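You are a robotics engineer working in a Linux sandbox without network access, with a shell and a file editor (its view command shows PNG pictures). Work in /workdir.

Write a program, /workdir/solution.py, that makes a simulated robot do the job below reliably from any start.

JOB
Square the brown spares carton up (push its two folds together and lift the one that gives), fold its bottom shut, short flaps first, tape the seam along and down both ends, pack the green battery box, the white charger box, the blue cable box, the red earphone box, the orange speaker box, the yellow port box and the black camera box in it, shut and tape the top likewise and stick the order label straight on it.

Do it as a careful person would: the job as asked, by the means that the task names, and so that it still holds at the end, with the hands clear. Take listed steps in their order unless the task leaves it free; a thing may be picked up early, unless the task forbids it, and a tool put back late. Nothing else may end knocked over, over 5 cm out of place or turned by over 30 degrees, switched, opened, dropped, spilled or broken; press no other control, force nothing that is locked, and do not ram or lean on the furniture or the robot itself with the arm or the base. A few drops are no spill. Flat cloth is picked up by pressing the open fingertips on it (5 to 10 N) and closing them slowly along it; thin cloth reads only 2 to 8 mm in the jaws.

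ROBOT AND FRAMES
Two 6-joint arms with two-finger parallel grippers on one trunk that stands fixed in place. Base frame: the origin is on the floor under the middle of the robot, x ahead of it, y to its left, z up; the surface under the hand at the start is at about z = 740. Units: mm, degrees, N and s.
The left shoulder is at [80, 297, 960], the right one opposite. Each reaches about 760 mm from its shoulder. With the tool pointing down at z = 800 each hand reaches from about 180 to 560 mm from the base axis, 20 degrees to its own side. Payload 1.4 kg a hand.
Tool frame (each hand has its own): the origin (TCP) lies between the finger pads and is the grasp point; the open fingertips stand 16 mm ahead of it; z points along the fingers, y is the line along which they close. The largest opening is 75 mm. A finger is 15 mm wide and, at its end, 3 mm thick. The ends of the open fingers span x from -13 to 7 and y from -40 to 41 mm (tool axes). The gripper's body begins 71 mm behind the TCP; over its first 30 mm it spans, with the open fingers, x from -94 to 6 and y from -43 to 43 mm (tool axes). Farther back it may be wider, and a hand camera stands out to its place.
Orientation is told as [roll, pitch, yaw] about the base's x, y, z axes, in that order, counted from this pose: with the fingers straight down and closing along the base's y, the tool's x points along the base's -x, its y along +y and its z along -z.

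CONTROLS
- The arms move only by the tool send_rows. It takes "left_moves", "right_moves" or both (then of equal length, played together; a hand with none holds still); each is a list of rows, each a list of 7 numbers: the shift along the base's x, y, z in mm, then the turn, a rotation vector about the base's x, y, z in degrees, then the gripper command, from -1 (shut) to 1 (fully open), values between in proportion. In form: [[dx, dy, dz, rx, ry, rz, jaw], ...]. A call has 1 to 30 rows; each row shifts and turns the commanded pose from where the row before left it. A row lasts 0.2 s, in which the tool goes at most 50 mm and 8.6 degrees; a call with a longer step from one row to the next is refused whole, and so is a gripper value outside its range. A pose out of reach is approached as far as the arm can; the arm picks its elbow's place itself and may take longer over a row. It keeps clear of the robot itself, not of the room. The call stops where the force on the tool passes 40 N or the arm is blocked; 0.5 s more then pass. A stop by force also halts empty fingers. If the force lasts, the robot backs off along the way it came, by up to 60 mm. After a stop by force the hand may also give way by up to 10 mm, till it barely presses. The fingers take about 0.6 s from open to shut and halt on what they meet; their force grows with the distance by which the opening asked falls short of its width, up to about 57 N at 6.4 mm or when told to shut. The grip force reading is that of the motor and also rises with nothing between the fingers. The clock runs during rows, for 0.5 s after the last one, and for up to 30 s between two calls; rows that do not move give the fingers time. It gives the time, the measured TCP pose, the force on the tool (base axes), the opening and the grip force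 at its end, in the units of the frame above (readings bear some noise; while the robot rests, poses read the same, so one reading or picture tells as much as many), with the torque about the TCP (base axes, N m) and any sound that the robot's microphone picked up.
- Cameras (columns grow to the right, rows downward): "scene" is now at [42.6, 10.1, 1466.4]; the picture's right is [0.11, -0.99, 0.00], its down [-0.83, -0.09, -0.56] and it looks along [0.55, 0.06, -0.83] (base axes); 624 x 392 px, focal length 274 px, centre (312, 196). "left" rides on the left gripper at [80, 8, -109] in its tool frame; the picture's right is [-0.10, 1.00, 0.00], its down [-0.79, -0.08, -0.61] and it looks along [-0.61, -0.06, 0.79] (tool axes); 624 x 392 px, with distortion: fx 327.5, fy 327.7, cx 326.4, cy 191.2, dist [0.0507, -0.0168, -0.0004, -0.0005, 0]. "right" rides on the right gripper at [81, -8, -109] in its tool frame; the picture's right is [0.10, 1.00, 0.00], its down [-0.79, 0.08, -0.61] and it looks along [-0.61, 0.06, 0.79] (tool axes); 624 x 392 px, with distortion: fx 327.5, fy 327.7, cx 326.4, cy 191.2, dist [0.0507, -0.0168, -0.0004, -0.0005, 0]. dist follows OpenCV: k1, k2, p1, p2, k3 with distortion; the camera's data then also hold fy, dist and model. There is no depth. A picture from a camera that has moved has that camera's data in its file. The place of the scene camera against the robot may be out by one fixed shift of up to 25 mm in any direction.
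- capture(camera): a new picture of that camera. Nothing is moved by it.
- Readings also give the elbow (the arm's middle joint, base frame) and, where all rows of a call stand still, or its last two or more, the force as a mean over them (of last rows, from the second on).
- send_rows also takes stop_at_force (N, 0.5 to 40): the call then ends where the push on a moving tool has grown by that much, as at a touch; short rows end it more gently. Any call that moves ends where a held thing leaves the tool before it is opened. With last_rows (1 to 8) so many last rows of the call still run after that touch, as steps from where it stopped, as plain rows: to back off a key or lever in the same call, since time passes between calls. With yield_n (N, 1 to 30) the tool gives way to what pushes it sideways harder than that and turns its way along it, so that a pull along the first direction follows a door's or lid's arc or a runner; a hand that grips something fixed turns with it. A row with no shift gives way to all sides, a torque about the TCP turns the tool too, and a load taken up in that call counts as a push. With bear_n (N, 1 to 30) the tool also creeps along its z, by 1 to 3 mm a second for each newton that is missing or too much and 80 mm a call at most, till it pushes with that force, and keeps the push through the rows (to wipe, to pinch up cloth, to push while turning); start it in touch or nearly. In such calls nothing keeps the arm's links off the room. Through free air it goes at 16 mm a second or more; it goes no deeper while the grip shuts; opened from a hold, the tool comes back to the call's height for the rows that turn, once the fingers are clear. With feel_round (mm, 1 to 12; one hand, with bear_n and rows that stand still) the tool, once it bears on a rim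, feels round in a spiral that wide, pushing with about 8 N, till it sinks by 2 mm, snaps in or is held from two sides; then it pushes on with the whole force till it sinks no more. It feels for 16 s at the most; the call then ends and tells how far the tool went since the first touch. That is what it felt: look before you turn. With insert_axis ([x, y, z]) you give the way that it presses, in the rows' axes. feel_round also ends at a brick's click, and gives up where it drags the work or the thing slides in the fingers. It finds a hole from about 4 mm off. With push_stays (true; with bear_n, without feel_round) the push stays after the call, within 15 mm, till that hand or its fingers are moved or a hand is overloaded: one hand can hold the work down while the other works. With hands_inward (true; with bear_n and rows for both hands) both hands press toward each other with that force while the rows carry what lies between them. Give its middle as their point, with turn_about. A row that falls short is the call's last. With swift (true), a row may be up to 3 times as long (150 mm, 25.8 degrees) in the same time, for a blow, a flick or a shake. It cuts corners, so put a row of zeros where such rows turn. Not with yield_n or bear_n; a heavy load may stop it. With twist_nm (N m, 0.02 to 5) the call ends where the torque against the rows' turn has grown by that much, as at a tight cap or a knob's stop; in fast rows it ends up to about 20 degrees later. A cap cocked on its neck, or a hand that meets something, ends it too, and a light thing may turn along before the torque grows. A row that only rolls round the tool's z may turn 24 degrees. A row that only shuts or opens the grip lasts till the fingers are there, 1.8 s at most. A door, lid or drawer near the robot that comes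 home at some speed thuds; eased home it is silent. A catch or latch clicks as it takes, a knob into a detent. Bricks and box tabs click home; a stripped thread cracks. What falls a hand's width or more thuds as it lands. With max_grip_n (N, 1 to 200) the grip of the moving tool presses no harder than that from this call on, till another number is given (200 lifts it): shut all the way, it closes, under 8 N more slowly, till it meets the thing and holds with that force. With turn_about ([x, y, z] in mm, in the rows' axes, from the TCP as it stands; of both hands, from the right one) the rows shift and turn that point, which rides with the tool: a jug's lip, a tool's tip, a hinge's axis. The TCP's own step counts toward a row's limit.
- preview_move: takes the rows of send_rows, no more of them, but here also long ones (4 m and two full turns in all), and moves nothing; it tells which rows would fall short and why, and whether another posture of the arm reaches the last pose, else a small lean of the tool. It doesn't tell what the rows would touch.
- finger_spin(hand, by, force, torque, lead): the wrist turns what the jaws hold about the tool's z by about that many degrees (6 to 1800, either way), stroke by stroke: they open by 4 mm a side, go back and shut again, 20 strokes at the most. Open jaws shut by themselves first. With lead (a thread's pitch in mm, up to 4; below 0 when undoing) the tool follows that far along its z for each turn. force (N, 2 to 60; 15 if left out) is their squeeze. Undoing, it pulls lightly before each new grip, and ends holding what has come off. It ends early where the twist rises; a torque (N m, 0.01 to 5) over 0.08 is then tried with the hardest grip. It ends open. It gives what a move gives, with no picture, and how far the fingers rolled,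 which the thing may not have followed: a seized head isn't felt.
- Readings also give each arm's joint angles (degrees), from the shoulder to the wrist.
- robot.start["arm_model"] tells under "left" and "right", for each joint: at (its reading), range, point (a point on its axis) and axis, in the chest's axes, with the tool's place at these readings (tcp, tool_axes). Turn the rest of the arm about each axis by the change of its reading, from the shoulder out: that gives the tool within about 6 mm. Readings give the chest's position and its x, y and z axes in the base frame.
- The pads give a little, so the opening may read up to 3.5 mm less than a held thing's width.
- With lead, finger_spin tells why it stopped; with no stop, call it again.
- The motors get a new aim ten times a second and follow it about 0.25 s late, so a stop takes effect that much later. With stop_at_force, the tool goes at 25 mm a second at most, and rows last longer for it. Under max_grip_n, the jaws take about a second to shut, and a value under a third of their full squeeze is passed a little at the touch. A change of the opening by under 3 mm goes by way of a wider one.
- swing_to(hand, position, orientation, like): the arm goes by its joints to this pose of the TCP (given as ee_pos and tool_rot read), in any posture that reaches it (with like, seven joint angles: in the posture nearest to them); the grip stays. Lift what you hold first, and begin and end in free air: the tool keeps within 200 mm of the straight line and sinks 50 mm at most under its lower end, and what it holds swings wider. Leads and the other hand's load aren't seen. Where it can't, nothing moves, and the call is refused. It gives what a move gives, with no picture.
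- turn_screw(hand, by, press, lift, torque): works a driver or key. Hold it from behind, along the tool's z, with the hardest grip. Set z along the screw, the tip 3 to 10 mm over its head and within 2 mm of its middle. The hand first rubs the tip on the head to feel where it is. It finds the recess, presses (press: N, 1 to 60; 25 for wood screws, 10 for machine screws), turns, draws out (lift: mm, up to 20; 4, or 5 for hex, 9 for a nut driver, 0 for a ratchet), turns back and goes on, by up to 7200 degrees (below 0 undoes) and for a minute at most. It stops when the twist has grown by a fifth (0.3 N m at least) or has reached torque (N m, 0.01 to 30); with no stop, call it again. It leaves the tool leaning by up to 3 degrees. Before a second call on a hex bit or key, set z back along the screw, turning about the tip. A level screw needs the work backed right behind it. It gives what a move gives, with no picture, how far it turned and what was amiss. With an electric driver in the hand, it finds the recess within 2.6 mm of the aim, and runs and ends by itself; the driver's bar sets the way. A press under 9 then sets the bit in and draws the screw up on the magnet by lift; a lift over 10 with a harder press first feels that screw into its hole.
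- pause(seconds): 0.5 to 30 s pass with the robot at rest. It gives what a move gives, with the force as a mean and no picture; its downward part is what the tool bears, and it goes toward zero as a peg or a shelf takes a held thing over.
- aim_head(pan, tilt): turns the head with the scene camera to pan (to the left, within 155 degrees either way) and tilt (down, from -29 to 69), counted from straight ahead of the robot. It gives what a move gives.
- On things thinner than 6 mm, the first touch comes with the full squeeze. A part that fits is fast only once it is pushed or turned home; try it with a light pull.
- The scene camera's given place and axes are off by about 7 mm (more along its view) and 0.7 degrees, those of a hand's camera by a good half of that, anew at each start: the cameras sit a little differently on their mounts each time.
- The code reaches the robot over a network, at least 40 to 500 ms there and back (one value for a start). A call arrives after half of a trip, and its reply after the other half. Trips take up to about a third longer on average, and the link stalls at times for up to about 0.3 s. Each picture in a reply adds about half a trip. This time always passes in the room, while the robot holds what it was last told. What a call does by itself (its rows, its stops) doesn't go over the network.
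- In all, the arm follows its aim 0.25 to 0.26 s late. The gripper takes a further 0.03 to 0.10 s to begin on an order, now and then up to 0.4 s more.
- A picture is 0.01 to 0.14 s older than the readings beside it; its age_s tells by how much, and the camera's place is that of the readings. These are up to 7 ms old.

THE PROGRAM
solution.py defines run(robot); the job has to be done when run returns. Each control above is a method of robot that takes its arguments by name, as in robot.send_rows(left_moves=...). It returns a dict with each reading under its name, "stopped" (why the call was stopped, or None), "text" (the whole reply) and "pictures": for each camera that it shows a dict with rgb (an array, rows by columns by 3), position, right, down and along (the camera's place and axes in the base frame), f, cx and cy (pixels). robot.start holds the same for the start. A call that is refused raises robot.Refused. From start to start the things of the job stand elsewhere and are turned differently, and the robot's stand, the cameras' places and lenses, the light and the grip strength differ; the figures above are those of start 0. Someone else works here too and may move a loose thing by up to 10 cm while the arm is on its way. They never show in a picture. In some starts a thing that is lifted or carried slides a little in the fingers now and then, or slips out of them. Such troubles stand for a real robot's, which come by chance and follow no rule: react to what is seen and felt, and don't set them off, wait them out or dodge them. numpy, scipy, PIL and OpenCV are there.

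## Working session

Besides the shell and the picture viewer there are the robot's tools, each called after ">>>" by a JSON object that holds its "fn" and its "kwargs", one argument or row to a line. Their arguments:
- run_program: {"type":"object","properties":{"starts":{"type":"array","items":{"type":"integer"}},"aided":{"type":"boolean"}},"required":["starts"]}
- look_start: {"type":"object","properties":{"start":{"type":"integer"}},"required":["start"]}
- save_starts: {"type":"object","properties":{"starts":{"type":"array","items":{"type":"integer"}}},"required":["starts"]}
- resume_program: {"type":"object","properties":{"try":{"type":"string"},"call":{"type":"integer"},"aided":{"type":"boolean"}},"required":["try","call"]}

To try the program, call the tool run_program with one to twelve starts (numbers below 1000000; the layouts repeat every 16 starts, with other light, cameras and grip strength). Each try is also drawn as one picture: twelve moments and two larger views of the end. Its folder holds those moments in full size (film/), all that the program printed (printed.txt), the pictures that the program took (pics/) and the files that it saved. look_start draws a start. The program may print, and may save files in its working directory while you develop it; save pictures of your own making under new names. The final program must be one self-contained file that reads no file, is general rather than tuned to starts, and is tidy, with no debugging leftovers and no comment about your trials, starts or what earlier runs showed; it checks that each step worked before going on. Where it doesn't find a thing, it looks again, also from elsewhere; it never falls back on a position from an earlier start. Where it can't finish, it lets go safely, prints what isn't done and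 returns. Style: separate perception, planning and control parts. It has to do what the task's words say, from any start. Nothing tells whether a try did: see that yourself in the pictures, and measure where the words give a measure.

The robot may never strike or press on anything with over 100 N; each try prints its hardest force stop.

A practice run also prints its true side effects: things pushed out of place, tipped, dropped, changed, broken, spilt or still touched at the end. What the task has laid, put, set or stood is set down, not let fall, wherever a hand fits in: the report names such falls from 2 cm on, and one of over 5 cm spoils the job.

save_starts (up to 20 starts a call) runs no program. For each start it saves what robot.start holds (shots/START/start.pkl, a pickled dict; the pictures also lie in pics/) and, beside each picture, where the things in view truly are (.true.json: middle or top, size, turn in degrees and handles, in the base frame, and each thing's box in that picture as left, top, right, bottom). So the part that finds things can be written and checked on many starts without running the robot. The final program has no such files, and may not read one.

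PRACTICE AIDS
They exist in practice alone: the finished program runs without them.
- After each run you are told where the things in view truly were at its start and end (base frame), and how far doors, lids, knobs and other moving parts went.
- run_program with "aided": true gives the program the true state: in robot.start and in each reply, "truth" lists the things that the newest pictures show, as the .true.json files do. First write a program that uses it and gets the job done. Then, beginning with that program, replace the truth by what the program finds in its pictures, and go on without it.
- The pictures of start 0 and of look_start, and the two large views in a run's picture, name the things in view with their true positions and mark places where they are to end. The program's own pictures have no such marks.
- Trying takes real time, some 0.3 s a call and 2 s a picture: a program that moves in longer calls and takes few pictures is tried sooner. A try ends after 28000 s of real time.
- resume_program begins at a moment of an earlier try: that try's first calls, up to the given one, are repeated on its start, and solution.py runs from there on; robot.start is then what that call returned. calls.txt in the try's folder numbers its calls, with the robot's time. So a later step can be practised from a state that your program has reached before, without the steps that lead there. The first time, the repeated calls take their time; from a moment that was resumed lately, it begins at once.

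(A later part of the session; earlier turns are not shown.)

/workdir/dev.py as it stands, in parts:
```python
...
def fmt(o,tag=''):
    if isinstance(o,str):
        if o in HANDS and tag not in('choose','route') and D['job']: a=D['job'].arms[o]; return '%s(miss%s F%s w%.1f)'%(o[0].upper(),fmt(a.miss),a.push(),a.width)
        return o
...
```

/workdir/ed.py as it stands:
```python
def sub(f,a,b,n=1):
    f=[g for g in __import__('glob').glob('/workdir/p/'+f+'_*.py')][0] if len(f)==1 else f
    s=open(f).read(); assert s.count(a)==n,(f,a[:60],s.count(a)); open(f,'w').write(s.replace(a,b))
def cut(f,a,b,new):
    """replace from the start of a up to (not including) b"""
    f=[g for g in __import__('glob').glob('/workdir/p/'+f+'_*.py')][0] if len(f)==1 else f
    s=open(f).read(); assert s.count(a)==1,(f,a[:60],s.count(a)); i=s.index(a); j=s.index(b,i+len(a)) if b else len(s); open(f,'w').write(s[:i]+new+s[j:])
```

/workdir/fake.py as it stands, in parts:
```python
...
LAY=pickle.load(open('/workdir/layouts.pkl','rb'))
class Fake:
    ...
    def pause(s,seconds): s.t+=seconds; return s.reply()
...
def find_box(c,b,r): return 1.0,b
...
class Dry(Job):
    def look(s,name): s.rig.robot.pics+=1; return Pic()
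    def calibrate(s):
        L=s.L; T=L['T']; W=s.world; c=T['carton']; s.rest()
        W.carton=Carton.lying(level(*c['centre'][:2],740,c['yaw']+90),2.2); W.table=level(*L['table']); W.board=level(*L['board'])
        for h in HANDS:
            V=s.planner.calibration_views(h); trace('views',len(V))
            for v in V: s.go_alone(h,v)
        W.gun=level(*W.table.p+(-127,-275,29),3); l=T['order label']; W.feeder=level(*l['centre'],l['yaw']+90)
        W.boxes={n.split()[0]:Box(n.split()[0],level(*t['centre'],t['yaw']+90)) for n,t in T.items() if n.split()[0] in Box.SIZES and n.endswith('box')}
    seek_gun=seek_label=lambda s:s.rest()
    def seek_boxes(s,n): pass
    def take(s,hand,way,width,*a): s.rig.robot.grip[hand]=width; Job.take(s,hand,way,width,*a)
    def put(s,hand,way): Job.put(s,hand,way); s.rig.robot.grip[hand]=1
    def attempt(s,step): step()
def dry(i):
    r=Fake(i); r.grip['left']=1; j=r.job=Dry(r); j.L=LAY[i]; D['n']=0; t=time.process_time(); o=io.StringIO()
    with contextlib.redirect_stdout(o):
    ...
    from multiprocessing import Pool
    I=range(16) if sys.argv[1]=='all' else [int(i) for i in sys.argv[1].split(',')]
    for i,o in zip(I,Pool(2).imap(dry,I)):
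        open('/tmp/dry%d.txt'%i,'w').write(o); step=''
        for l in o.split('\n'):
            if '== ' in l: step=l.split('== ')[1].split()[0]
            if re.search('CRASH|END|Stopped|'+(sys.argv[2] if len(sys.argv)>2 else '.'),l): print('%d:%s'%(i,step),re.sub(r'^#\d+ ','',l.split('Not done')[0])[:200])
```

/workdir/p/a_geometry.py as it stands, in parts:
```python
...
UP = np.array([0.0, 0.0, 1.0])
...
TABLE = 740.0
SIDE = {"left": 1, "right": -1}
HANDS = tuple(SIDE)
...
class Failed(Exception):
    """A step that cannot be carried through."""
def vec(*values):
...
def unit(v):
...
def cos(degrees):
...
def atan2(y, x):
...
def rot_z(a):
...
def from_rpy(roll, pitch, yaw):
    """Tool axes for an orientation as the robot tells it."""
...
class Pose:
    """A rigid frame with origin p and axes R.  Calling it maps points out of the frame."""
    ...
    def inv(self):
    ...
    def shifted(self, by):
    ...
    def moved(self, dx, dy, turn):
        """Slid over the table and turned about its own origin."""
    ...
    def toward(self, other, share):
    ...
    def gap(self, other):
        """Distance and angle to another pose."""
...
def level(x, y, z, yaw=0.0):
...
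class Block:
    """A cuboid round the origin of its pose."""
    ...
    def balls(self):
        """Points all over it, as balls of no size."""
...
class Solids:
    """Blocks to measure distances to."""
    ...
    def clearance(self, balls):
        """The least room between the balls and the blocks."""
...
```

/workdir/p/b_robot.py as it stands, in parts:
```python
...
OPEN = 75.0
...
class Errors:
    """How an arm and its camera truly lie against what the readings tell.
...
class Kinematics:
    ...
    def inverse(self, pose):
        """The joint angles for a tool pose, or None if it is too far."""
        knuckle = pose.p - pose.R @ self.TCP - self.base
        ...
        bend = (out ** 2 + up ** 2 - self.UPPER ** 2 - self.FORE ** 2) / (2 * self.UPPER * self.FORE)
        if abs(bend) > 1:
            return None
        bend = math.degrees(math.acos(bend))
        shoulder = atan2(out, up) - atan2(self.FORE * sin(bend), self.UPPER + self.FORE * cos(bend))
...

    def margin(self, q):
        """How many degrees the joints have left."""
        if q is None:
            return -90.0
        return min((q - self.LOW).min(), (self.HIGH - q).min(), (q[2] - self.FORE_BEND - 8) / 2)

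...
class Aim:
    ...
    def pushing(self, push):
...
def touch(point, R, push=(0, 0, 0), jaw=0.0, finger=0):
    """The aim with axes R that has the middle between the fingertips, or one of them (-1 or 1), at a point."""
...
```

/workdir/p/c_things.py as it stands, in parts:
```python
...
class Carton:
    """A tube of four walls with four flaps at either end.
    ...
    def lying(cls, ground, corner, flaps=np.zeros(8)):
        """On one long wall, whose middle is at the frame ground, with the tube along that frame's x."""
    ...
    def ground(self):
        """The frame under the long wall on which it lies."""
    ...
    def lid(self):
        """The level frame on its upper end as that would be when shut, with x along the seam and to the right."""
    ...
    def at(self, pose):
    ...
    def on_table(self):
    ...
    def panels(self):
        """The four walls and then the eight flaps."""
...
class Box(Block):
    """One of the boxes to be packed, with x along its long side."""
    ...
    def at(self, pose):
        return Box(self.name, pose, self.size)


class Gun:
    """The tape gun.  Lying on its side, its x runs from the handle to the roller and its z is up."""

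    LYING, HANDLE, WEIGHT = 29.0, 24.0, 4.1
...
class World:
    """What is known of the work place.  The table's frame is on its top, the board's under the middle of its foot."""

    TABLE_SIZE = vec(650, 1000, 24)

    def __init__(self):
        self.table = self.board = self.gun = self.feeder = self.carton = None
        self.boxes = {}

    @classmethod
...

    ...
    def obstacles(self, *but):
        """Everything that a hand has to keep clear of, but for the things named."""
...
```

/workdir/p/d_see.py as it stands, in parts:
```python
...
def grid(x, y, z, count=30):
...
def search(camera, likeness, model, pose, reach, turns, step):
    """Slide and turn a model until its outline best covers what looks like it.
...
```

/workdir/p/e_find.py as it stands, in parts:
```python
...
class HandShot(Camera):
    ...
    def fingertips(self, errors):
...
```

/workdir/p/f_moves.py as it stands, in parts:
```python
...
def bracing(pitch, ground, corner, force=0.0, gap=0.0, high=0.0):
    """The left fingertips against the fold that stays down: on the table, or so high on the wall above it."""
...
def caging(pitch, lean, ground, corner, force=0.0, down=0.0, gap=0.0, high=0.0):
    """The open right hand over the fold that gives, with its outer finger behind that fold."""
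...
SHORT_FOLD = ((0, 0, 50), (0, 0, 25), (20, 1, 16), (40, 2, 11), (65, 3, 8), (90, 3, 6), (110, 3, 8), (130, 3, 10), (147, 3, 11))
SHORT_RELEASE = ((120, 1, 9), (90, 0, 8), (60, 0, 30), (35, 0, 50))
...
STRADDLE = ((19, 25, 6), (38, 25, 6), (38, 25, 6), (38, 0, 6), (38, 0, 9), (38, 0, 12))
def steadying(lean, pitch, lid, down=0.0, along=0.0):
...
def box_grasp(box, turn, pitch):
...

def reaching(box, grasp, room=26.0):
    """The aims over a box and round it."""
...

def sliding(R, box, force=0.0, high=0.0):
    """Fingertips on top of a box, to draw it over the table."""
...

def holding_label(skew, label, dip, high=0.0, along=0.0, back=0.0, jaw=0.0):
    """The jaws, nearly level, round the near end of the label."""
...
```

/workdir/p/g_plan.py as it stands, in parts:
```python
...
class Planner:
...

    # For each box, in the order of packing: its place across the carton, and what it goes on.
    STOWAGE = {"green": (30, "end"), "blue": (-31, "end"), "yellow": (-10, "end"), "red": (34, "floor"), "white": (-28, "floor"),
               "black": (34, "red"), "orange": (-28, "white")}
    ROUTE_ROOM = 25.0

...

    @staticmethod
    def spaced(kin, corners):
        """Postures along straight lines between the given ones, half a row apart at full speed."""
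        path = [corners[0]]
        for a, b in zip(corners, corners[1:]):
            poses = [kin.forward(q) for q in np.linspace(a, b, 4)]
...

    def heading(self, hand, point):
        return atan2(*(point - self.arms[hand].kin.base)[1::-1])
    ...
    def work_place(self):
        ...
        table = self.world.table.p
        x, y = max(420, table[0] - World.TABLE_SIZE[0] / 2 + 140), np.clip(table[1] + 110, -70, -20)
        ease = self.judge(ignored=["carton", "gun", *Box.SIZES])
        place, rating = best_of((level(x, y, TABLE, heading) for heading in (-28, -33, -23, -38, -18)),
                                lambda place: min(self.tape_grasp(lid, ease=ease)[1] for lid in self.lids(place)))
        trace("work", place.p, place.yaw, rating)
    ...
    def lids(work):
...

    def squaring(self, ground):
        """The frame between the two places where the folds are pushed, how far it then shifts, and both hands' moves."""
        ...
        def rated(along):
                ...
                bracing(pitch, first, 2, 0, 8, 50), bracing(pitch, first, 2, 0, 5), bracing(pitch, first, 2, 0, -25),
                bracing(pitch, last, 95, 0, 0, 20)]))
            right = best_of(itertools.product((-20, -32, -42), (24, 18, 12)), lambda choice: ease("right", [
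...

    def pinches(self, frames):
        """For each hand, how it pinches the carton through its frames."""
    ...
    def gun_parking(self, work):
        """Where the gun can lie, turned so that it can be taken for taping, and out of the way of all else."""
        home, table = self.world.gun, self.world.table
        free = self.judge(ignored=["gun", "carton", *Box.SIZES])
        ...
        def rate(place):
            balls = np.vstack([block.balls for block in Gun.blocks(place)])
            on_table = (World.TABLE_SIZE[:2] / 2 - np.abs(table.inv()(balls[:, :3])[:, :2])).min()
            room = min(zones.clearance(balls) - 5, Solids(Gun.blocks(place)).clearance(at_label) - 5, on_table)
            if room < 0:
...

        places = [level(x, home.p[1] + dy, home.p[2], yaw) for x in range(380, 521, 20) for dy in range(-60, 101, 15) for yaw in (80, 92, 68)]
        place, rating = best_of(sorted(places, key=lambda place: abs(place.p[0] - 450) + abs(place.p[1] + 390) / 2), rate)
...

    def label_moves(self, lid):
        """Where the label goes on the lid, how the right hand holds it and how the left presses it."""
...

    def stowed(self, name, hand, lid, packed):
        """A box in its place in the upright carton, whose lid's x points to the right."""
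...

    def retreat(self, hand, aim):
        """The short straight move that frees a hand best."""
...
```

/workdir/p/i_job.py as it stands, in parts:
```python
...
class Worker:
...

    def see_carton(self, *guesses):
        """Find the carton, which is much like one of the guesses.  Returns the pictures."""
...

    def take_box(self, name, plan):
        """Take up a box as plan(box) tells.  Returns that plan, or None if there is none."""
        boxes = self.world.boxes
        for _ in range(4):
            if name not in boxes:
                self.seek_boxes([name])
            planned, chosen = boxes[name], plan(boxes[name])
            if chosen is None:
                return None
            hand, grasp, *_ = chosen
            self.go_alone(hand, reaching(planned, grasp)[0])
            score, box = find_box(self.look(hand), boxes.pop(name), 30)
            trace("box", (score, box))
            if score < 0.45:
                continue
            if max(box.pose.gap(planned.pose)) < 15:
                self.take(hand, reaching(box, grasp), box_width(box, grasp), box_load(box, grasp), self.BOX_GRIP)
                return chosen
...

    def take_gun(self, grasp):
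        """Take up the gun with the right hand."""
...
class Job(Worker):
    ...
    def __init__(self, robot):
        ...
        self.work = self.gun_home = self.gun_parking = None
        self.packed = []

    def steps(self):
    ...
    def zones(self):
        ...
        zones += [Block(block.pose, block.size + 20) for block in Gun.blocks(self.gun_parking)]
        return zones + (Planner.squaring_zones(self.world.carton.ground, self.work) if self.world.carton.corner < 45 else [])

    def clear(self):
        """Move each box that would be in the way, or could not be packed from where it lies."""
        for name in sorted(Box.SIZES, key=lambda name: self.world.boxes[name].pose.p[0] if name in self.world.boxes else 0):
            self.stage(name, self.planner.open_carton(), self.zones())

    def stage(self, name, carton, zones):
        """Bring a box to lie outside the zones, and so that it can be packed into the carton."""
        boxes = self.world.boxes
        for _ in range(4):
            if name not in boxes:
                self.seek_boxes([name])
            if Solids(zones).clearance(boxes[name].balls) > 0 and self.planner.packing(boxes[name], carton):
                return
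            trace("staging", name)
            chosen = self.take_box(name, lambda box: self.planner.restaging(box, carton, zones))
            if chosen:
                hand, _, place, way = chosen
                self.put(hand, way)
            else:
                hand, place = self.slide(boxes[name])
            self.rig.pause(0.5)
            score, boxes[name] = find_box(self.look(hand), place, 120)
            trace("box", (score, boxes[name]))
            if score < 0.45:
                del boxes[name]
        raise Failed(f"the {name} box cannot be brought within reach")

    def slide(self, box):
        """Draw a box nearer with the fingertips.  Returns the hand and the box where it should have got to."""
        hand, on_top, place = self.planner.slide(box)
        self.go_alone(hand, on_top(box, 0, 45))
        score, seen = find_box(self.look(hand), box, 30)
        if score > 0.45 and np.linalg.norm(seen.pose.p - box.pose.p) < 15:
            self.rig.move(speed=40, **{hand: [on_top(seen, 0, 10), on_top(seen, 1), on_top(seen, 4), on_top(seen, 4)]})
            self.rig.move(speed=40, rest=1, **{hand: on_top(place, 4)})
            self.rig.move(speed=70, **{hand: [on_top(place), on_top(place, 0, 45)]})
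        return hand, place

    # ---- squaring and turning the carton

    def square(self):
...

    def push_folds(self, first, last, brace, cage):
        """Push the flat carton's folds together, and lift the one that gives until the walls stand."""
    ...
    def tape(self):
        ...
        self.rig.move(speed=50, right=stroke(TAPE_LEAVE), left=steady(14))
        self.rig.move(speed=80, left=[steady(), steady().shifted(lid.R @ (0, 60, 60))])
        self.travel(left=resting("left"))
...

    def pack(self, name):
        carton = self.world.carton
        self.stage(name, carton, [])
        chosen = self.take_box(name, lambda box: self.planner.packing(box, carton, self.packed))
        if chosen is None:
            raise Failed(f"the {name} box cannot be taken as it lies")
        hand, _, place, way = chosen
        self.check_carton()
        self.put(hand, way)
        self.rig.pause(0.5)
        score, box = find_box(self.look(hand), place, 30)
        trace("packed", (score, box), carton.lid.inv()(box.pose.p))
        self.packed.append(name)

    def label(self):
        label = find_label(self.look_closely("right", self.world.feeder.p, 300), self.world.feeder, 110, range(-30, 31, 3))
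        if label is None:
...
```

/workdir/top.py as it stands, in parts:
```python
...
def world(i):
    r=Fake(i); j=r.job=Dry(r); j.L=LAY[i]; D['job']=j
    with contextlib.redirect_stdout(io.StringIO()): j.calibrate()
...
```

```bash
cd /workdir; cat > /tmp/e.py <<'EOF'
from ed import *
sub('b','''        """The joint angles for a tool pose, or None if it is too far."""''','''        """The joint angles for a tool pose.  For one that is a little too far, the arm is stretched; beyond that, None."""''')
sub('b','''        if abs(bend) > 1:
            return None
        bend = math.degrees(math.acos(bend))''','''        if not -1 < bend < 1.09:
            return None
        bend = math.degrees(math.acos(min(bend, cos(6))))''')
sub('b','''        """How many degrees the joints have left."""''','''        """How many degrees the joints have left, or how many mm the arm's reach."""''')
sub('b','(q[2] - self.FORE_BEND - 8) / 2)','(self.UPPER + self.FORE) * (1 - cos((q[2] - self.FORE_BEND) / 2)) - 1)')
cut('g','    # For each box, in the order','    ROUTE_ROOM','''    # For each box, in the order of packing: its possible places across the carton, and what it goes on.
    STOWAGE = {"green": ((30,), "end"), "blue": ((-31, 30), "end"), "yellow": ((-28, 28), "end"), "red": ((34,), "floor"),
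               "white": ((-28,), "floor"), "black": ((34,), "red"), "orange": ((-28,), "white")}
''')
cut('g','    def stowed(self','    def retreat','''    def stowing(self, name, hand):
        """The free places for a box in the upright carton.  Each hand reaches the end that is away from its own side."""
        places, under = self.STOWAGE[name]
        along, high = (73 * SIDE[hand], 2 * Carton.CARD) if under == "end" else (0, Carton.CARD + Box.SIZES.get(under, (0, 0, 0))[2])
        boxes = [Box(name, Pose((along, across, high + Box.SIZES[name][2] / 2 - 2 * Carton.LID))) for across in places]
        packed = self.world.packed.values()
        if name == "blue" and any(box.pose.p[0] < 0 for box in packed) and hand == "right":
            return []
        return [box.at(self.world.carton.lid @ box.pose) for box in boxes if Solids(packed).clearance(box.balls) > -6]

    def packing(self, box):
        """The hand, the grasp, the place in the upright carton and the way there for a box; None if it cannot be taken as it lies."""
        carton = self.world.carton
        ease = self.judge(ignored=["carton", box.name], extra=Carton(carton.pose).panels()[:8])
        pitches = (35, 30, 40) if self.STOWAGE[box.name][1] == "end" else (0, 6, -6)
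        hand = self.nearer(box.pose.p)

        def choices():
            for stowed, pitch, turn in itertools.product(self.stowing(box.name, hand), pitches, (0, 180)):
                grasp, place = box_grasp(box, turn, pitch), stowed.at(stowed.pose.moved(0, 0, turn + 90 - 90 * SIDE[hand]))
                if ease(hand, reaching(box, grasp)) > 3:
                    for last, first in itertools.product((0, 6, 12), (12, 22, 32)):
                        yield hand, grasp, place, lowering(first, last, place, grasp, carton.lid)
        plan, rating = best_of(choices(), lambda plan: ease(hand, plan[3]), 3.5)
        return plan if rating > -3 else None

    def foreseen(self, name, gun):
        """A planner for the time when the named box is to be packed."""
        world, order = copy.copy(self.world), list(self.STOWAGE)
        world.carton, world.gun = self.open_carton(), gun
        world.boxes = {other: box for other, box in world.boxes.items() if other in order[order.index(name):]}
        return Planner(world, self.arms)

    def grasps(self, box):
        """The hands and grasps that can take a box as it lies, the surest first."""
        ease = self.judge(ignored=[box.name])
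        hands = [hand for hand in HANDS if box.pose.p[1] * SIDE[hand] > -120]
        for skews, pitch in itertools.product(((0,), (-14, 14), (-27, 27), (-38, 38)), (0, 15, 28, 38, 47)):
            for skew, turn, hand in itertools.product(skews, (0, 180, 90, 270), hands):
                grasp = box_grasp(box, turn + skew, pitch)
                if box_width(box, grasp) < OPEN - 9 and ease(hand, reaching(box, grasp)) > 3:
                    yield hand, grasp

    def within_reach(self, box):
        """Whether a box can be taken, if need be after it has been drawn nearer."""
        if any(self.grasps(box)):
            return True
        slide = self.slide(box)
        return slide is not None and any(self.grasps(slide[-1]))

    def restaging(self, box, zones, later):
        """The hand, the grasp, a place outside the zones and the way there, for a box that the planner later has to pack; or None."""
        ease = self.judge(ignored=[box.name])
        grasps = list(itertools.islice(self.grasps(box), 3))
        for suits in (later.packing, lambda place: zones and any(later.grasps(place))):
            for hand, grasp in grasps:
                for place in itertools.islice(self.free_places(box, hand, grasp, zones), 300):
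                    way = reaching(place, grasp, 16)
                    if ease(hand, way) > 4 and suits(place):
                        return hand, grasp, place, way
        return None

    def free_places(self, box, hand, grasp, zones):
        """A box at places on the table that leave room round it, the handiest first."""
        x, y = World.TABLE_SIZE[:2] / 2 - 30
        spots = self.world.table(grid((-x, x), (-y, y), box.size[2] / 2, 44).reshape(-1, 3))
        away = np.linalg.norm((spots - self.arms[hand].kin.base)[:, :2], axis=1)
        things = Solids(self.world.obstacles("table", *Box.SIZES) + zones
                        + [Block(other.pose, other.size + 28) for other in self.world.boxes.values() if other.name != box.name])
        rated = []
        for spot, far in zip(spots[away < 640], away[away < 640]):
            room = things.clearance(np.array([(*spot, box.size[1] / 2)]))
            if room > 10:
                rated.append((abs(far - 400) - 4 * min(room, 50), tuple(spot)))
        for (_, spot), turn in itertools.product(sorted(rated), (0, -35, 35, -70, 70)):
            place = box.at(level(*spot, self.heading(hand, vec(*spot)) + turn - atan2(-grasp.R[0, 1], grasp.R[1, 1])))
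            if things.clearance(place.balls) > 10:
                yield place

    def slide(self, box):
        """The hand, its move and the place to which a box that is too far to be taken can be drawn; or None."""
        ease, things = self.judge(ignored=[box.name]), Solids(self.world.obstacles("table", box.name))
        hand = self.nearer(box.pose.p + (0, 50, 0))
        heading = self.heading(hand, box.pose.p)
        least = min(things.clearance(box.balls) - 1, 20)
        postures = [from_rpy(0, -pitch, heading + turn) @ rot_z(spin) for turn in (0, -25, 25) for pitch in (25, 35, 45, 52, 58) for spin in (90, -90)]
        for far, turn in sorted(itertools.product(range(30, 151, 20), range(-60, 61, 15)), key=lambda pull: -pull[0] * cos(pull[1])):
            way = [box.at(box.pose.shifted(rot_z(heading + turn) @ (-far * share, 0, 0))) for share in np.linspace(0, 1, 6)]
            if min(things.clearance(stage.balls) for stage in way) > least:
                R, rating = best_of(postures, lambda R: ease(hand, [sliding(R, box, 0, 45), sliding(R, box), sliding(R, way[-1])]))
                if rating > 0:
                    return hand, partial(sliding, R), way[-1]
        return None

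''')
sub('g','''    def heading(self, hand''','''    @staticmethod
    def nearer(point):
        return "left" if point[1] > 0 else "right"

    def heading(self, hand''')
sub('g','''bracing(pitch, last, 95, 0, 0, 20)]))''','''bracing(pitch, last, 95, 0, 0, 20), bracing(pitch, last, 95, 0, 130, 150)]))''')
sub('g','for yaw in (80, 92, 68)]','for yaw in (80, 92, 68, 56)]')
sub('f','room=26.0','room=22.0')
sub('c','''        self.boxes = {}
''','''        self.boxes, self.packed = {}, {}
''')
sub('c','''the board's under the middle of its foot."""''','''the board's under the middle of its foot.

    The boxes that are packed are placed in the frame of the carton's lid.
    """''')
sub('i','''        self.packed = []
''','')
cut('i','    def clear(self)','    # ---- squaring and','''    def clear(self):
        """Move each box that would be in the way, or could not be reached once the carton stands."""
        for box in sorted(self.world.boxes.values(), key=lambda box: box.pose.p[0]):
            self.attempt(partial(self.clear_away, box.name))

    def clear_away(self, name):
        zones = self.zones()
        for _ in range(4):
            box, later = self.box(name), self.planner.foreseen(name, self.gun_parking)
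            if Solids(zones).clearance(box.balls) > 0 and later.within_reach(box) or not self.shift(box, zones, later):
                return

    def shift(self, box, zones, later):
        """Put a box in a better place, or draw it nearer.  Returns whether there was any way to."""
        trace("shifting", box)
        chosen = self.take_box(box.name, lambda box: self.planner.restaging(box, zones, later))
        if chosen:
            hand, _, place, way = chosen
            self.put(hand, way)
        else:
            chosen = self.planner.slide(self.box(box.name))
            trace("slide", chosen and chosen[::2])
            if chosen is None:
                return False
            hand, on_top, place = chosen
            self.slide(hand, on_top, self.box(box.name), place)
        self.rig.pause(0.5)
        self.see_box(hand, place, 120)
        return True

    def slide(self, hand, on_top, box, place):
        """Draw a box over the table with the fingertips."""
        self.go_alone(hand, on_top(box, 0, 45))
        seen = self.see_box(hand, box, 30)
        if seen and np.linalg.norm(seen.pose.p - box.pose.p) < 15:
            self.rig.move(speed=40, **{hand: [on_top(seen, 0, 10), on_top(seen, 1), on_top(seen, 4), on_top(seen, 4)]})
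            self.rig.move(speed=40, rest=1, **{hand: on_top(place, 4)})
            self.rig.move(speed=70, **{hand: [on_top(place), on_top(place, 0, 45)]})

''')
cut('i','    def take_box(self','    def take_gun','''    def take_box(self, name, plan):
        """Take up a box as plan(box) tells.  Returns that plan, or None if there is none."""
        for _ in range(4):
            planned = self.box(name)
            chosen = plan(planned)
            if chosen is None:
                return None
            hand, grasp, *_ = chosen
            self.go_alone(hand, reaching(planned, grasp)[0])
            box = self.see_box(hand, planned, 30)
            if box and max(box.pose.gap(planned.pose)) < 15:
                del self.world.boxes[name]
                self.take(hand, reaching(box, grasp), box_width(box, grasp), box_load(box, grasp), self.BOX_GRIP)
                return chosen
        raise Failed(f"the {name} box is never where it was seen")

''')
sub('i','''    def see_carton(self''','''    def box(self, name):
        """A box on the table, which is looked for if its place is not known."""
        if name not in self.world.boxes:
            self.seek_boxes([name])
        return self.world.boxes[name]

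    def see_box(self, hand, expected, reach):
        """Note where a hand's camera shows a box that is expected before it.  Returns the box, or None."""
        score, box = find_box(self.look(hand), expected, reach)
        trace("box", (score, box))
        self.world.boxes[box.name] = box
        if score < 0.45:
            del self.world.boxes[box.name]
        return self.world.boxes.get(box.name)

    def see_carton(self''')
cut('i','    def pack(self','    def label','''    def pack(self, name):
        for _ in range(4):
            chosen = self.take_box(name, self.planner.packing)
            if chosen or not self.shift(self.box(name), [], self.planner):
                break
        if chosen is None:
            raise Failed(f"the {name} box cannot be taken as it lies")
        hand, _, place, way = chosen
        self.check_carton()
        self.put(hand, way)
        self.rig.pause(0.5)
        score, box = find_box(self.look(hand), place, 30)
        trace("packed", (score, box), self.world.carton.lid.inv()(box.pose.p))
        self.world.packed[name] = place.at(self.world.carton.lid.inv() @ place.pose)

''')
s=open('fake.py').read()
s=s.replace("""        W.carton=Carton.lying(level(*c['centre'][:2],740,c['yaw']+90),2.2); W.table=level(*L['table']); W.board=level(*L['board'])
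""","""        R=np.random.default_rng(s.seed); k=float(s.seed>=16); g=np.r_[R.normal(size=2)*7*k,0]
        n=lambda P,d,a:P.shifted(g).moved(*R.normal(size=3)*(d,d,a)*k)
        for a in s.arms.values(): a.correct(Errors(R.normal(size=15)*Errors.SPREAD*.85*k))
        W.carton=Carton.lying(n(level(*c['centre'][:2],740,c['yaw']+90),1,.3),2.2); W.table=n(level(*L['table']),3,.3); W.board=n(level(*L['board']),5,1)
""").replace("W.gun=level(*W.table.p+(-127,-275,29),3)","W.gun=n(level(*W.table.p+(-125,-270,29)-g,4),4,2)").replace("W.feeder=level(*l['centre'],l['yaw']+90)","W.feeder=n(level(*l['centre'],l['yaw']+90),3,1)").replace("level(*t['centre'],t['yaw']+90)) for n,t in T.items() if n.split()[0] in Box.SIZES and n.endswith('box')}","n(level(*t['centre'],t['yaw']+90),3,2)) for m,t in T.items() if m.split()[0] in Box.SIZES and m.endswith('box')}").replace("{n.split()[0]:Box(n.split()[0],","{m.split()[0]:Box(m.split()[0],")
s=s.replace("r=Fake(i); r.grip['left']=1; j=r.job=Dry(r); j.L=LAY[i];","r=Fake(i%16); r.grip['left']=1; j=r.job=Dry(r); j.L=LAY[i%16]; j.seed=i;")
s=s.replace("I=range(16) if sys.argv[1]=='all' else","I=range(16) if sys.argv[1]=='all' else range(*map(int,sys.argv[1].split(':'))) if ':' in sys.argv[1] else")
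s=s[:s.index("        for l in o.split")]+"""        out=[]
        for l in o.split('\\n'):
            if '== ' in l: step=l.split('== ')[1].split()[0]; continue
            if re.search('CRASH|Stopped|'+(sys.argv[2] if len(sys.argv)>2 else 'CRASH'),l): out.append(step+':'+re.sub(r'^#\\d+ \\d+s ','',l.split('Not done')[0]).replace('(?)','')[:200])
        if out: print('%d(%d)'%(i,i%16),' | '.join(out))
"""
open('fake.py','w').write(s)
sub('top.py','r=Fake(i); j=r.job=Dry(r); j.L=LAY[i];','r=Fake(i%16); j=r.job=Dry(r); j.L=LAY[i%16]; j.seed=i;')
EOF
PYTHONPATH=. python3 /tmp/e.py; export OMP_NUM_THREADS=1; time timeout 550 python3 fake.py all 'shifting|slide|WARN l|END' 2>&1 | sed 's/shifting //g'
```

```text
0(0) 2:yel396,-295 | 8:Stopped, as a move of the left hand leads out of its reach.  | 8:END 0: 305s 92 calls 23 pics cpu 1
1(1) 2:gre421,178 | 8:Stopped, as a move of the left hand leads out of its reach.  | 8:END 1: 309s 93 calls 23 pics cpu 1
2(2) 2:yel375,-242 | 8:Stopped, as a move of the left hand leads out of its reach.  | 8:END 2: 307s 92 calls 23 pics cpu 1
3(3) 2:whi424,133 | 3:Stopped, as the hands have no room at the carton's folds.  | 3:END 3: 87s 26 calls 3 pics cpu 0
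4(4) 2:yel325,-331 | 2:gre414,179 | 14:whi275,161 | 22:END 4: 870s 292 calls 83 pics cpu 3
5(5) 2:yel297,-343 | 2:gre399,232 | 2:blu578,71 | 22:END 5: 856s 287 calls 83 pics cpu 3
6(6) 1:Stopped, as there is no room to lay the gun ready.  | 1:END 6: 67s 16 calls 1 pics cpu 0
7(7) 2:whi379,130 | 2:yel480,-414 | 2:slide (R(miss[0,0,0] F[ 0.  0. -0.] w75.0) yel330,-413) | 6:Stopped, as the left hand has no room for its move.  | 6:END 7: 218s 57 calls 17 pics cpu 2
8(8) 2:yel310,-267 | 2:blu436,268 | 2:gre584,106 | 14:WARN limit -2 left body | 14:WARN limit -2 left body | 16:ora585,222 | 22:END 8: 880s 300 calls 85 pics cpu 3
9(9) 2:whi382,141 | 6:Stopped, as the left hand has no room for its move.  | 6:END 9: 199s 50 calls 15 pics cpu 1
10(10) 2:yel334,-258 | 11:blu637,126 | 14:whi635,372 | 15:bla650,221 | 22:END 10: 883s 299 calls 85 pics cpu 3
11(11) 2:yel291,-266 | 3:Stopped, as the hands have no room at the carton's folds.  | 3:END 11: 88s 26 calls 3 pics cpu 0
12(12) 11:blu591,327 | 12:yel288,-342 | 14:whi581,145 | 16:ora272,159 | 22:END 12: 879s 301 calls 85 pics cpu 3
13(13) 2:yel393,-358 | 2:whi418,159 | 8:WARN limit -2 right [-24,70,30,90,72,62] | 8:WARN limit -2 right [-24,70,30,90,72,62] | 8:WARN limit -0 right [-24,68,33,88,68,63] | 8:WARN limit -4 right [-24,66,29,92,68,63] | 8:Stopped, as a move of the left hand leads out of its reach.  | 8:END 13: 333s 103 calls 25 pics cpu 2
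14(14) 2:yel309,-320 | 2:blu591,34 | 16:ora591,138 | 22:END 14: 856s 289 calls 83 pics cpu 3
15(15) 2:whi363,198 | 3:Stopped, as the hands have no room at the carton's folds.  | 3:END 15: 89s 26 calls 3 pics cpu 0
real	0m17.801s
user	0m32.916s
sys	0m0.169s
```

```bash
cd /workdir; cat > c6.py <<'EOF'
__name__='x'; exec(open('fake.py').read()); exec(open('top.py').read())
j=world(7); P=j.planner; W=j.world; W.boxes={}; W.gun=None; W.feeder=None
e=P.judge(ignored=['carton'])
def best(h,mv,ch,st): c,r=best_of(ch,lambda c:e(h,[mv(*c,*s) for s in st]),99); return '%4d'%r
print('            sL   sR  grip   lL   lR strad steady aside tape')
for x,y in ((400,-20),(420,10),(420,-20),(440,0),(440,-20),(440,-45),(460,-20),(475,0),(475,-20),(490,-20)):
  for hd in (-23,-30,-37):
    s='%d %3d %d'%(x,y,hd)
    for lid in P.lids(level(x,y,740,hd))[::-1]:
        l0=level(*lid.p,-90); lids=[l0.toward(lid,k) for k in (0,.5,1)]
        o=[best(h,partial(folding_short,h),[(12,),(17,),(22,),(27,)],[(l0,*s) for s in SHORT_FOLD+SHORT_RELEASE]) for h in HANDS]
        o+=[best('left',gripping_flap,[(s,p) for p in(-20,-10,-30,-40) for s in(-1,1)],[(l,h) for l in lids for h in (0,45)])]
        st=[(lid,0,0,40),(lid,40),(lid,90)]
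        o+=[best('left',partial(folding_long,'left'),[(25,-40),(25,-48)],st),best('right',partial(folding_long,'right'),[(45,-10),(45,-22),(45,5),(38,-30)],st)]
        o+=[best('left',straddling,[(-40,),(-48,)],[(lid,*s) for s in STRADDLE]),best('left',steadying,[(38,-20),(38,-32),(38,-44)],[(lid,)])]
        o+=[best('left',lambda a,b,l:steadying(a,b,l).shifted(l.R@(0,60,60)),[(38,-20)],[(lid,)]),'%4d'%P.tape_grasp(lid,ease=e)[1]]
        s+=' '.join(o)+' ||'
    print(s)
for i in (3,11,15):
    j=world(i); P=j.planner; W=j.world; g=W.carton.ground; print(i,fmt(g))
    for ign in (['carton'],['carton',*Box.SIZES],['carton','gun',*Box.SIZES]):
      e=P.judge(ignored=ign)
      for al in (0,-30):
        f=g@Pose((al,0,0))
        print('  L',[round(e('left',[bracing(-25,f,*s)])) for s in ((2,0,8,50),(2,0,5),(2,0,-25),(95,0,0,20),(95,0,130,150))],'R',[round(e('right',[caging(-20,18,f,*s)])) for s in ((2,0,0,12,60),(2,0,0,12),(60,),(95,),(140,))],end='')
      print()
EOF
OMP_NUM_THREADS=1 timeout 100 python3 c6.py
```

```text
            sL   sR  grip   lL   lR strad steady aside tape
400 -20 -23  43   42   27   51   44   52   48   13   36 ||  49   42   48   41   35   34   48   33    5 ||
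400 -20 -30  43   42   30   46   43   55   44  -22   37 ||  49   42   50   45   27   44   44   21    5 ||
400 -20 -37  43   42   30   44   40   57   38 -111   36 ||  49   42   50   48   22   47   42    5    5 ||
420  10 -23  42   42   27   48   50   53   45    5   42 ||  43   46   47   42   39   42   47   26    8 ||
420  10 -30  42   42   27   46   45   56   41  -31   44 ||  43   46   47   46   32   45   42   13    6 ||
420  10 -37  42   42   27   42   45   54   36 -111   39 ||  43   46   47   46   27   46   40  -26    7 ||
420 -20 -23  43   41   22   51   45   56   47    8   36 ||  48   41   48   46   39   46   48   29    8 ||
420 -20 -30  43   41   28   49   46   59   43  -28   44 ||  48   41   48   49   31   48   44   15    6 ||
420 -20 -37  43   41   28   44   41   56   38 -111   39 ||  48   41   48   48   26   50   41  -23    7 ||
440   0 -23  42   42   26   49   50   58   46  -22   32 ||  44   44   45   48   43   47   46   22   12 ||
440   0 -30  42   42   26   47   48   59   40 -111   47 ||  44   44   45   50   36   51   43    5   11 ||
440   0 -37  42   42   26   42   45   54   36 -111   41 ||  44   44   45   46   30   51   40 -111   11 ||
440 -20 -23  42   40   13   51   50   60   47  -21   35 ||  46   40   46   50   43   50   47   24   12 ||
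440 -20 -30  42   40   26   49   50   61   41 -111   46 ||  46   40   46   51   36   53   44    3   11 ||
440 -20 -37  42   40   26   44   43   56   37 -111   42 ||  46   40   46   47   30   54   41 -111   11 ||
440 -45 -23  42   36  -21   54   48   61   48  -21   32 ||  50   36   40   53   44   53   48   26   12 ||
440 -45 -30  42   36   10   51   48   63   43 -111   40 ||  50   36   46   53   36   56   45    0   11 ||
440 -45 -37  42   36   22   46   44   58   39 -111   42 ||  50   36   46   49   29   58   42 -111   11 ||
460 -20 -23  41   40    4   54   53   62   46 -111   21 ||  45   40   44   55   47   54   46   17   18 ||
460 -20 -30  41   40   17   48   52   60   41 -111   38 ||  45   40   44   51   40   58   43 -111   18 ||
460 -20 -37  41   40   24   43   45   55   37 -111   45 ||  45   40   44   47   34   55   39 -111   17 ||
475   0 -23  41   41    9   52   57   63   43 -111    7 ||  42   42   41   53   48   56   45    4   18 ||
475   0 -30  41   41   21   46   51   58   39 -111   24 ||  42   42   41   49   44   58   42 -111   17 ||
475   0 -37  41   41   21   42   49   53   36 -111   40 ||  42   42   41   46   38   53   36 -111   17 ||
475 -20 -23  41   39  -21   54   55   62   45 -111   10 ||  45   39   41   55   47   58   46    3   18 ||
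475 -20 -30  41   39    9   48   52   60   40 -111   28 ||  45   39   42   51   43   60   43 -111   17 ||
475 -20 -37  41   39   21   43   47   54   37 -111   44 ||  45   39   42   47   37   54   37 -111   17 ||
490 -20 -23  40   38  -21   53   55   62   45 -111   21 ||  44   39   32   55   47   62   46  -21   17 ||
490 -20 -30  40   38    2   48   53   59   40 -111   17 ||  44   39   40   50   47   59   40 -111   17 ||
490 -20 -37  40   38   13   42   49   54   31 -111   33 ||  44   39   40   46   40   54   36 -111   17 ||
3 [438,-83,740]/14
  L [48, 29, 48, 27, 35] R [15, -17, 34, 39, 55]  L [48, 47, 54, 36, 29] R [10, -18, 36, 41, 58]
  L [53, 52, 58, 41, 35] R [15, -17, 34, 39, 55]  L [48, 47, 54, 36, 29] R [10, -18, 36, 41, 58]
  L [53, 52, 58, 41, 35] R [39, 49, 34, 39, 55]  L [48, 47, 54, 36, 29] R [42, 52, 36, 41, 58]
11 [443,59,740]/-2
  L [44, 24, 43, 26, 34] R [5, -21, 58, 53, 45]  L [47, 35, 39, 38, 35] R [7, -15, 59, 55, 48]
  L [55, 53, 53, 48, 34] R [5, -21, 58, 53, 45]  L [47, 45, 45, 48, 35] R [7, -15, 59, 55, 48]
  L [55, 53, 53, 48, 34] R [56, 52, 58, 53, 45]  L [47, 45, 45, 48, 35] R [48, 44, 59, 55, 48]
15 [442,14,740]/14
  L [38, 4, 22, 8, 44] R [15, -18, 42, 43, 49]  L [27, 7, 25, 2, 37] R [10, -12, 45, 46, 53]
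  L [43, 41, 46, 36, 44] R [15, -18, 42, 43, 49]  L [37, 35, 40, 29, 37] R [10, -12, 45, 46, 53]
  L [43, 41, 46, 36, 44] R [49, 59, 42, 43, 49]  L [37, 35, 40, 29, 37] R [52, 63, 45, 46, 53]
```

```bash
cd /workdir; cat > /tmp/e.py <<'EOF'
from ed import *
sub('g','np.clip(table[1] + 110, -70, -20)','np.clip(table[1] + 55, -20, 20)')
sub('g','''        place, rating = best_of((level(x, y, TABLE, heading) for heading in (-28, -33, -23, -38, -18)),
                                lambda place: min(self.tape_grasp(lid, ease=ease)[1] for lid in self.lids(place)))''',
'''        heading = np.interp(x, (420, 490), (-27, -36))
        place, rating = best_of((level(x + more, y, TABLE, heading + turn) for more in (0, 15) for turn in (0, -4, 4)),
                                lambda place: min(self.tape_grasp(lid, ease=ease)[1] for lid in self.lids(place)))''')
cut('g','    def squaring(self','    def pinches','''    def squaring(self, ground, ignored=()):
        """The frame between the places where the folds are pushed, that frame once the walls stand and both hands' moves; and their rating."""
        ease = self.judge(ignored=["carton", *ignored])
        shift = np.clip(ground.p[1] + 20, 0, 70)

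        def rated(along):
            first = ground @ Pose((along, 0, 0))
            last = first @ Pose((0, -shift, 0))
            left = best_of((-10, -25, -35, -45), lambda pitch: ease("left", [
                bracing(pitch, first, 2, 0, 8, 50), bracing(pitch, first, 2, 0, 5), bracing(pitch, first, 2, 0, -25),
                bracing(pitch, last, 95, 0, 0, 20), bracing(pitch, last, 95, 0, 130, 150)]))
            right = best_of(itertools.product((-20, -32, -42), (24, 18)), lambda choice: ease("right", [
                caging(*choice, first, 2, 0, 0, 12, 60), caging(*choice, first, 2, 0, 0, 12), caging(*choice, first, 60),
                caging(*choice, last, 95), caging(*choice, last, 140)]))
            return (first, last, partial(bracing, left[0]), partial(caging, *right[0])), min(left[1], right[1])
        return best_of(map(rated, (0, -25, 25)), lambda plan: plan[1], 6.0)[0]

    def flat_place(self):
        """Where the flat carton has to lie to leave the right hand room beside the gun."""
        places = (self.world.carton.ground @ Pose((0, aside, 0)) for aside in (0, 20, 35, 50, 65))
        return best_of(places, lambda ground: self.squaring(ground, Box.SIZES)[1], 4.0)[0]

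    def carton_slide(self, ground):
        """The left hand's move that draws the flat carton to a place, and the points on it where that begins and ends."""
        points = [frame((0, 60, 12)) for frame in (self.world.carton.ground, ground @ Pose((0, 8, 0)))]
        postures = [(from_rpy(0, pitch, 0),) for pitch in (-10, -25, -40)]
        return self.choose("left", sliding, postures, [(point, 0, high) for point in points for high in (0, 45)]), *points

''')
cut('f','def sliding(','def holding_label','''def sliding(R, point, force=0.0, high=0.0):
    """Fingertips on top of a thing, to draw it over the table."""
    return touch(point + UP * (3 + high), R, -UP * force)


''')
sub('c','''        return Box(self.name, pose, self.size)
''','''        return Box(self.name, pose, self.size)

    @property
    def top(self):
        return self.pose.p + UP * self.size[2] / 2
''')
sub('c','''    @staticmethod
    def leaflet(''','''    def on_table(self, points):
        """How far points keep from the table's edge."""
        return (self.TABLE_SIZE[:2] / 2 - np.abs(self.table.inv()(points)[..., :2])).min()

    @staticmethod
    def leaflet(''')
sub('g','''            on_table = (World.TABLE_SIZE[:2] / 2 - np.abs(table.inv()(balls[:, :3])[:, :2])).min()
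''','')
sub('g','clearance(at_label) - 5, on_table)','clearance(at_label) - 5, self.world.on_table(balls[:, :3]))')
sub('g','home, table = self.world.gun, self.world.table','home = self.world.gun')
sub('g','[sliding(R, box, 0, 45), sliding(R, box), sliding(R, way[-1])]','[sliding(R, box.top, 0, 45), sliding(R, box.top), sliding(R, way[-1].top)]')
sub('g','for stage in way) > least:','for stage in way) > least and self.world.on_table(way[-1].corners) > 10:')
sub('i','''            self.slide(hand, on_top, self.box(box.name), place)
''','''            box = self.box(box.name)
            self.go_alone(hand, on_top(box.top, 0, 45))
            seen = self.see_box(hand, box, 30)
            if seen and np.linalg.norm(seen.top - box.top) < 15:
                self.slide(hand, on_top, seen.top, place.top)
''')
cut('i','    def slide(self','    def push_folds','''    def slide(self, hand, on_top, start, end):
        """Draw a thing over the table with the fingertips."""
        self.rig.move(speed=40, **{hand: [on_top(start, 0, 10), on_top(start, 1), on_top(start, 4), on_top(start, 4)]})
        self.rig.move(speed=40, rest=1, **{hand: on_top(end, 4).pushing(2 * unit(end - start) - 4 * UP)})
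        trace("slid", hand)
        self.rig.move(speed=70, **{hand: [on_top(end), on_top(end, 0, 45)]})

    # ---- squaring and turning the carton

    def make_room(self):
        """Draw the flat carton away from the gun, if it lies too close to it."""
        for _ in range(3):
            place = self.planner.flat_place()
            if self.world.carton.corner > 12 or place.gap(self.world.carton.ground)[0] < 1:
                return
            on_top, start, end = self.planner.carton_slide(place)
            self.go_alone("left", on_top(start, 0, 45))
            self.slide("left", on_top, start, end)
            self.see_carton()

    def square(self):
        self.make_room()
        carton = self.world.carton
        (first, last, brace, cage), rating = self.planner.squaring(carton.ground)
        trace("squaring", brace.args, cage.args, carton.ground.inv()(first.p), rating)
        if rating < -3:
            raise Failed("the hands have no room at the carton's folds")
        if carton.corner < 60:
            self.push_folds(first, last, brace, cage)
            begin, top = 95, 135
        else:
            last, begin, top = first, carton.corner - 5, 142
            self.go_alone("right", cage(last, begin, 0, 0, 0, 45))
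            self.rig.move(right=cage(last, begin))
        # The card springs back, so it is bent well past square and held there.
        self.rig.move(speed=60, right=[cage(last, corner, np.interp(corner, (95, 125), (3, 0)), np.interp(corner, (100, 140), (8, 4)))
                                       for corner in np.linspace(begin, top, 5)])
        trace("overbent", "right")
        self.rig.pause(20)
        self.rig.move(speed=60, right=[cage(last, top - back, 0, max(3 - back / 12, 0)) for back in range(10, 51, 10)]
                      + [cage(last, top - 50, 0, 0, 30, 50)])
        self.world.carton = Carton.lying(last @ first.inv() @ carton.ground, 90)
        self.see_carton(*[Carton.lying(self.world.carton.ground, corner) for corner in (90, 65, 35, Carton.FLAT)])
        if abs(self.world.carton.corner - 92) > 9:
            raise Failed("the carton does not stay square")

''')
sub('i','''        return zones + (Planner.squaring_zones(self.world.carton.ground, self.work) if self.world.carton.corner < 45 else [])''',
'''        return zones + Planner.squaring_zones(self.planner.flat_place(), self.work)''')
sub('i','steady().shifted(lid.R @ (0, 60, 60))])','*aside[:2:-1]])')
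EOF
PYTHONPATH=. python3 /tmp/e.py; python3 - <<'EOF'
s=open('/workdir/fake.py').read()
s=s.replace("    def attempt(s,step)","""    def slide(s,h,m,a,b):
        Job.slide(s,h,m,a,b)
        if abs(a[2]-752)<.1: s.world.carton=s.world.carton.at(s.world.carton.pose.shifted(b-a))
    def attempt(s,step)""")
open('/workdir/fake.py','w').write(s)
EOF
sed -i "s/tag not in('choose','route')/tag not in('choose','route','slide')/" dev.py
export OMP_NUM_THREADS=1; time timeout 550 python3 fake.py all 'shifting|slide|WARN l' 2>&1 | sed 's/shifting //g';  timeout 550 python3 fake.py 16:80 2>&1
```

```text
0(0) 2:yel396,-295 | 11:blu664,361 | 14:whi670,267 | 15:bla667,99
1(1) 2:gre421,178 | 11:blu521,216 | 13:red330,151 | 14:whi668,93 | 15:bla624,223 | 16:ora680,304
2(2) 2:yel375,-242 | 10:gre677,-11 | 10:slide (left gre565,88) | 11:blu658,340 | 15:bla571,376
3(3) 2:whi424,133 | 2:ora559,123 | 10:gre665,106 | 10:slide (left gre604,172) | 10:gre604,172 | 11:blu422,255
4(4) 2:yel325,-331 | 2:gre414,179 | 14:whi275,161
5(5) 2:yel297,-343 | 2:gre399,232 | 2:blu578,71
6(6) 11:blu575,249 | 12:yel265,-277
7(7) 2:whi379,130 | 2:slide None | 2:yel480,-414 | 2:slide (right yel410,-413) | 2:yel410,-413 | 11:blu722,-102 | 11:slide (right blu632,-196) | 11:blu632,-196 | 14:whi379,130 | 15:bla743,35 | 15:slide (left bla686,105) | 15:bla686,105 | 16:ora678,191 | 21:Stopped, as the right hand has no room for its move. 
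8(8) 2:yel310,-267 | 2:blu436,268 | 2:gre584,106 | 14:WARN limit -2 left body | 14:WARN limit -2 left body | 16:ora585,222
9(9) 2:whi382,141 | 2:gre501,157 | 2:blu596,129 | 10:WARN limit -1 left body | 10:WARN limit -1 left body | 12:yel400,-434 | 16:ora646,226
10(10) 2:yel334,-258 | 11:blu637,126 | 14:whi635,372 | 15:bla650,221
11(11) 2:yel291,-266 | 2:blu513,240
12(12) 2:whi581,145 | 11:blu591,327 | 12:yel288,-342 | 16:ora272,159
13(13) 2:yel393,-358 | 2:whi418,159 | 8:WARN limit -2 right [-24,70,30,90,72,62] | 8:WARN limit -2 right [-24,70,30,90,72,62] | 8:WARN limit -0 right [-24,68,33,88,68,63] | 8:WARN limit -4 right [-24,66,29,92,68,63] | 8:WARN limit -4 right [-24,69,29,92,68,63] | 8:WARN limit -2 right [-24,70,30,90,72,62] | 8:WARN limit -1 right [-24,68,31,89,72,59] | 10:gre647,178 | 11:blu641,-160 | 20:WARN limit -2 right [-24,70,30,90,72,62] | 20:WARN limit -2 right [-24,70,30,90,72,62] | 20:WARN limit -0 right [-24,68,33,88,68,63] | 20:WARN limit -3 right [-23,67,30,91,68,61] | 20:WARN limit -4 right [-24,67,29,92,68,63] | 20:WARN limit -2 right [-24,70,30,90,72,62] | 20:WARN limit -1 right [-24,68,31,89,72,59]
14(14) 2:yel309,-320 | 2:blu591,34 | 16:ora591,138
15(15) 2:whi363,198
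22(6) 9:Stopped, as the right hand has no room for its move. 
23(7) 21:Stopped, as the right hand has no room for its move. 
40(8) 9:Stopped, as a move of the right hand leads out of its reach. 
53(5) 1:Stopped, as there is no room to lay the gun ready. 
54(6) 9:Stopped, as the right hand has no room for its move. 
55(7) 14:Stopped, as the white box cannot be taken as it lies. 
71(7) 21:Stopped, as the right hand has no room for its move. 
72(8) 9:Stopped, as the right hand has no room for its move. 
75(11) 9:Stopped, as the right hand has no room for its move. 
real	0m29.772s
user	0m55.476s
sys	0m0.122s
```

```bash
cd /workdir; python3 mk.py
```

```text
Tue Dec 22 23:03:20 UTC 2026
```

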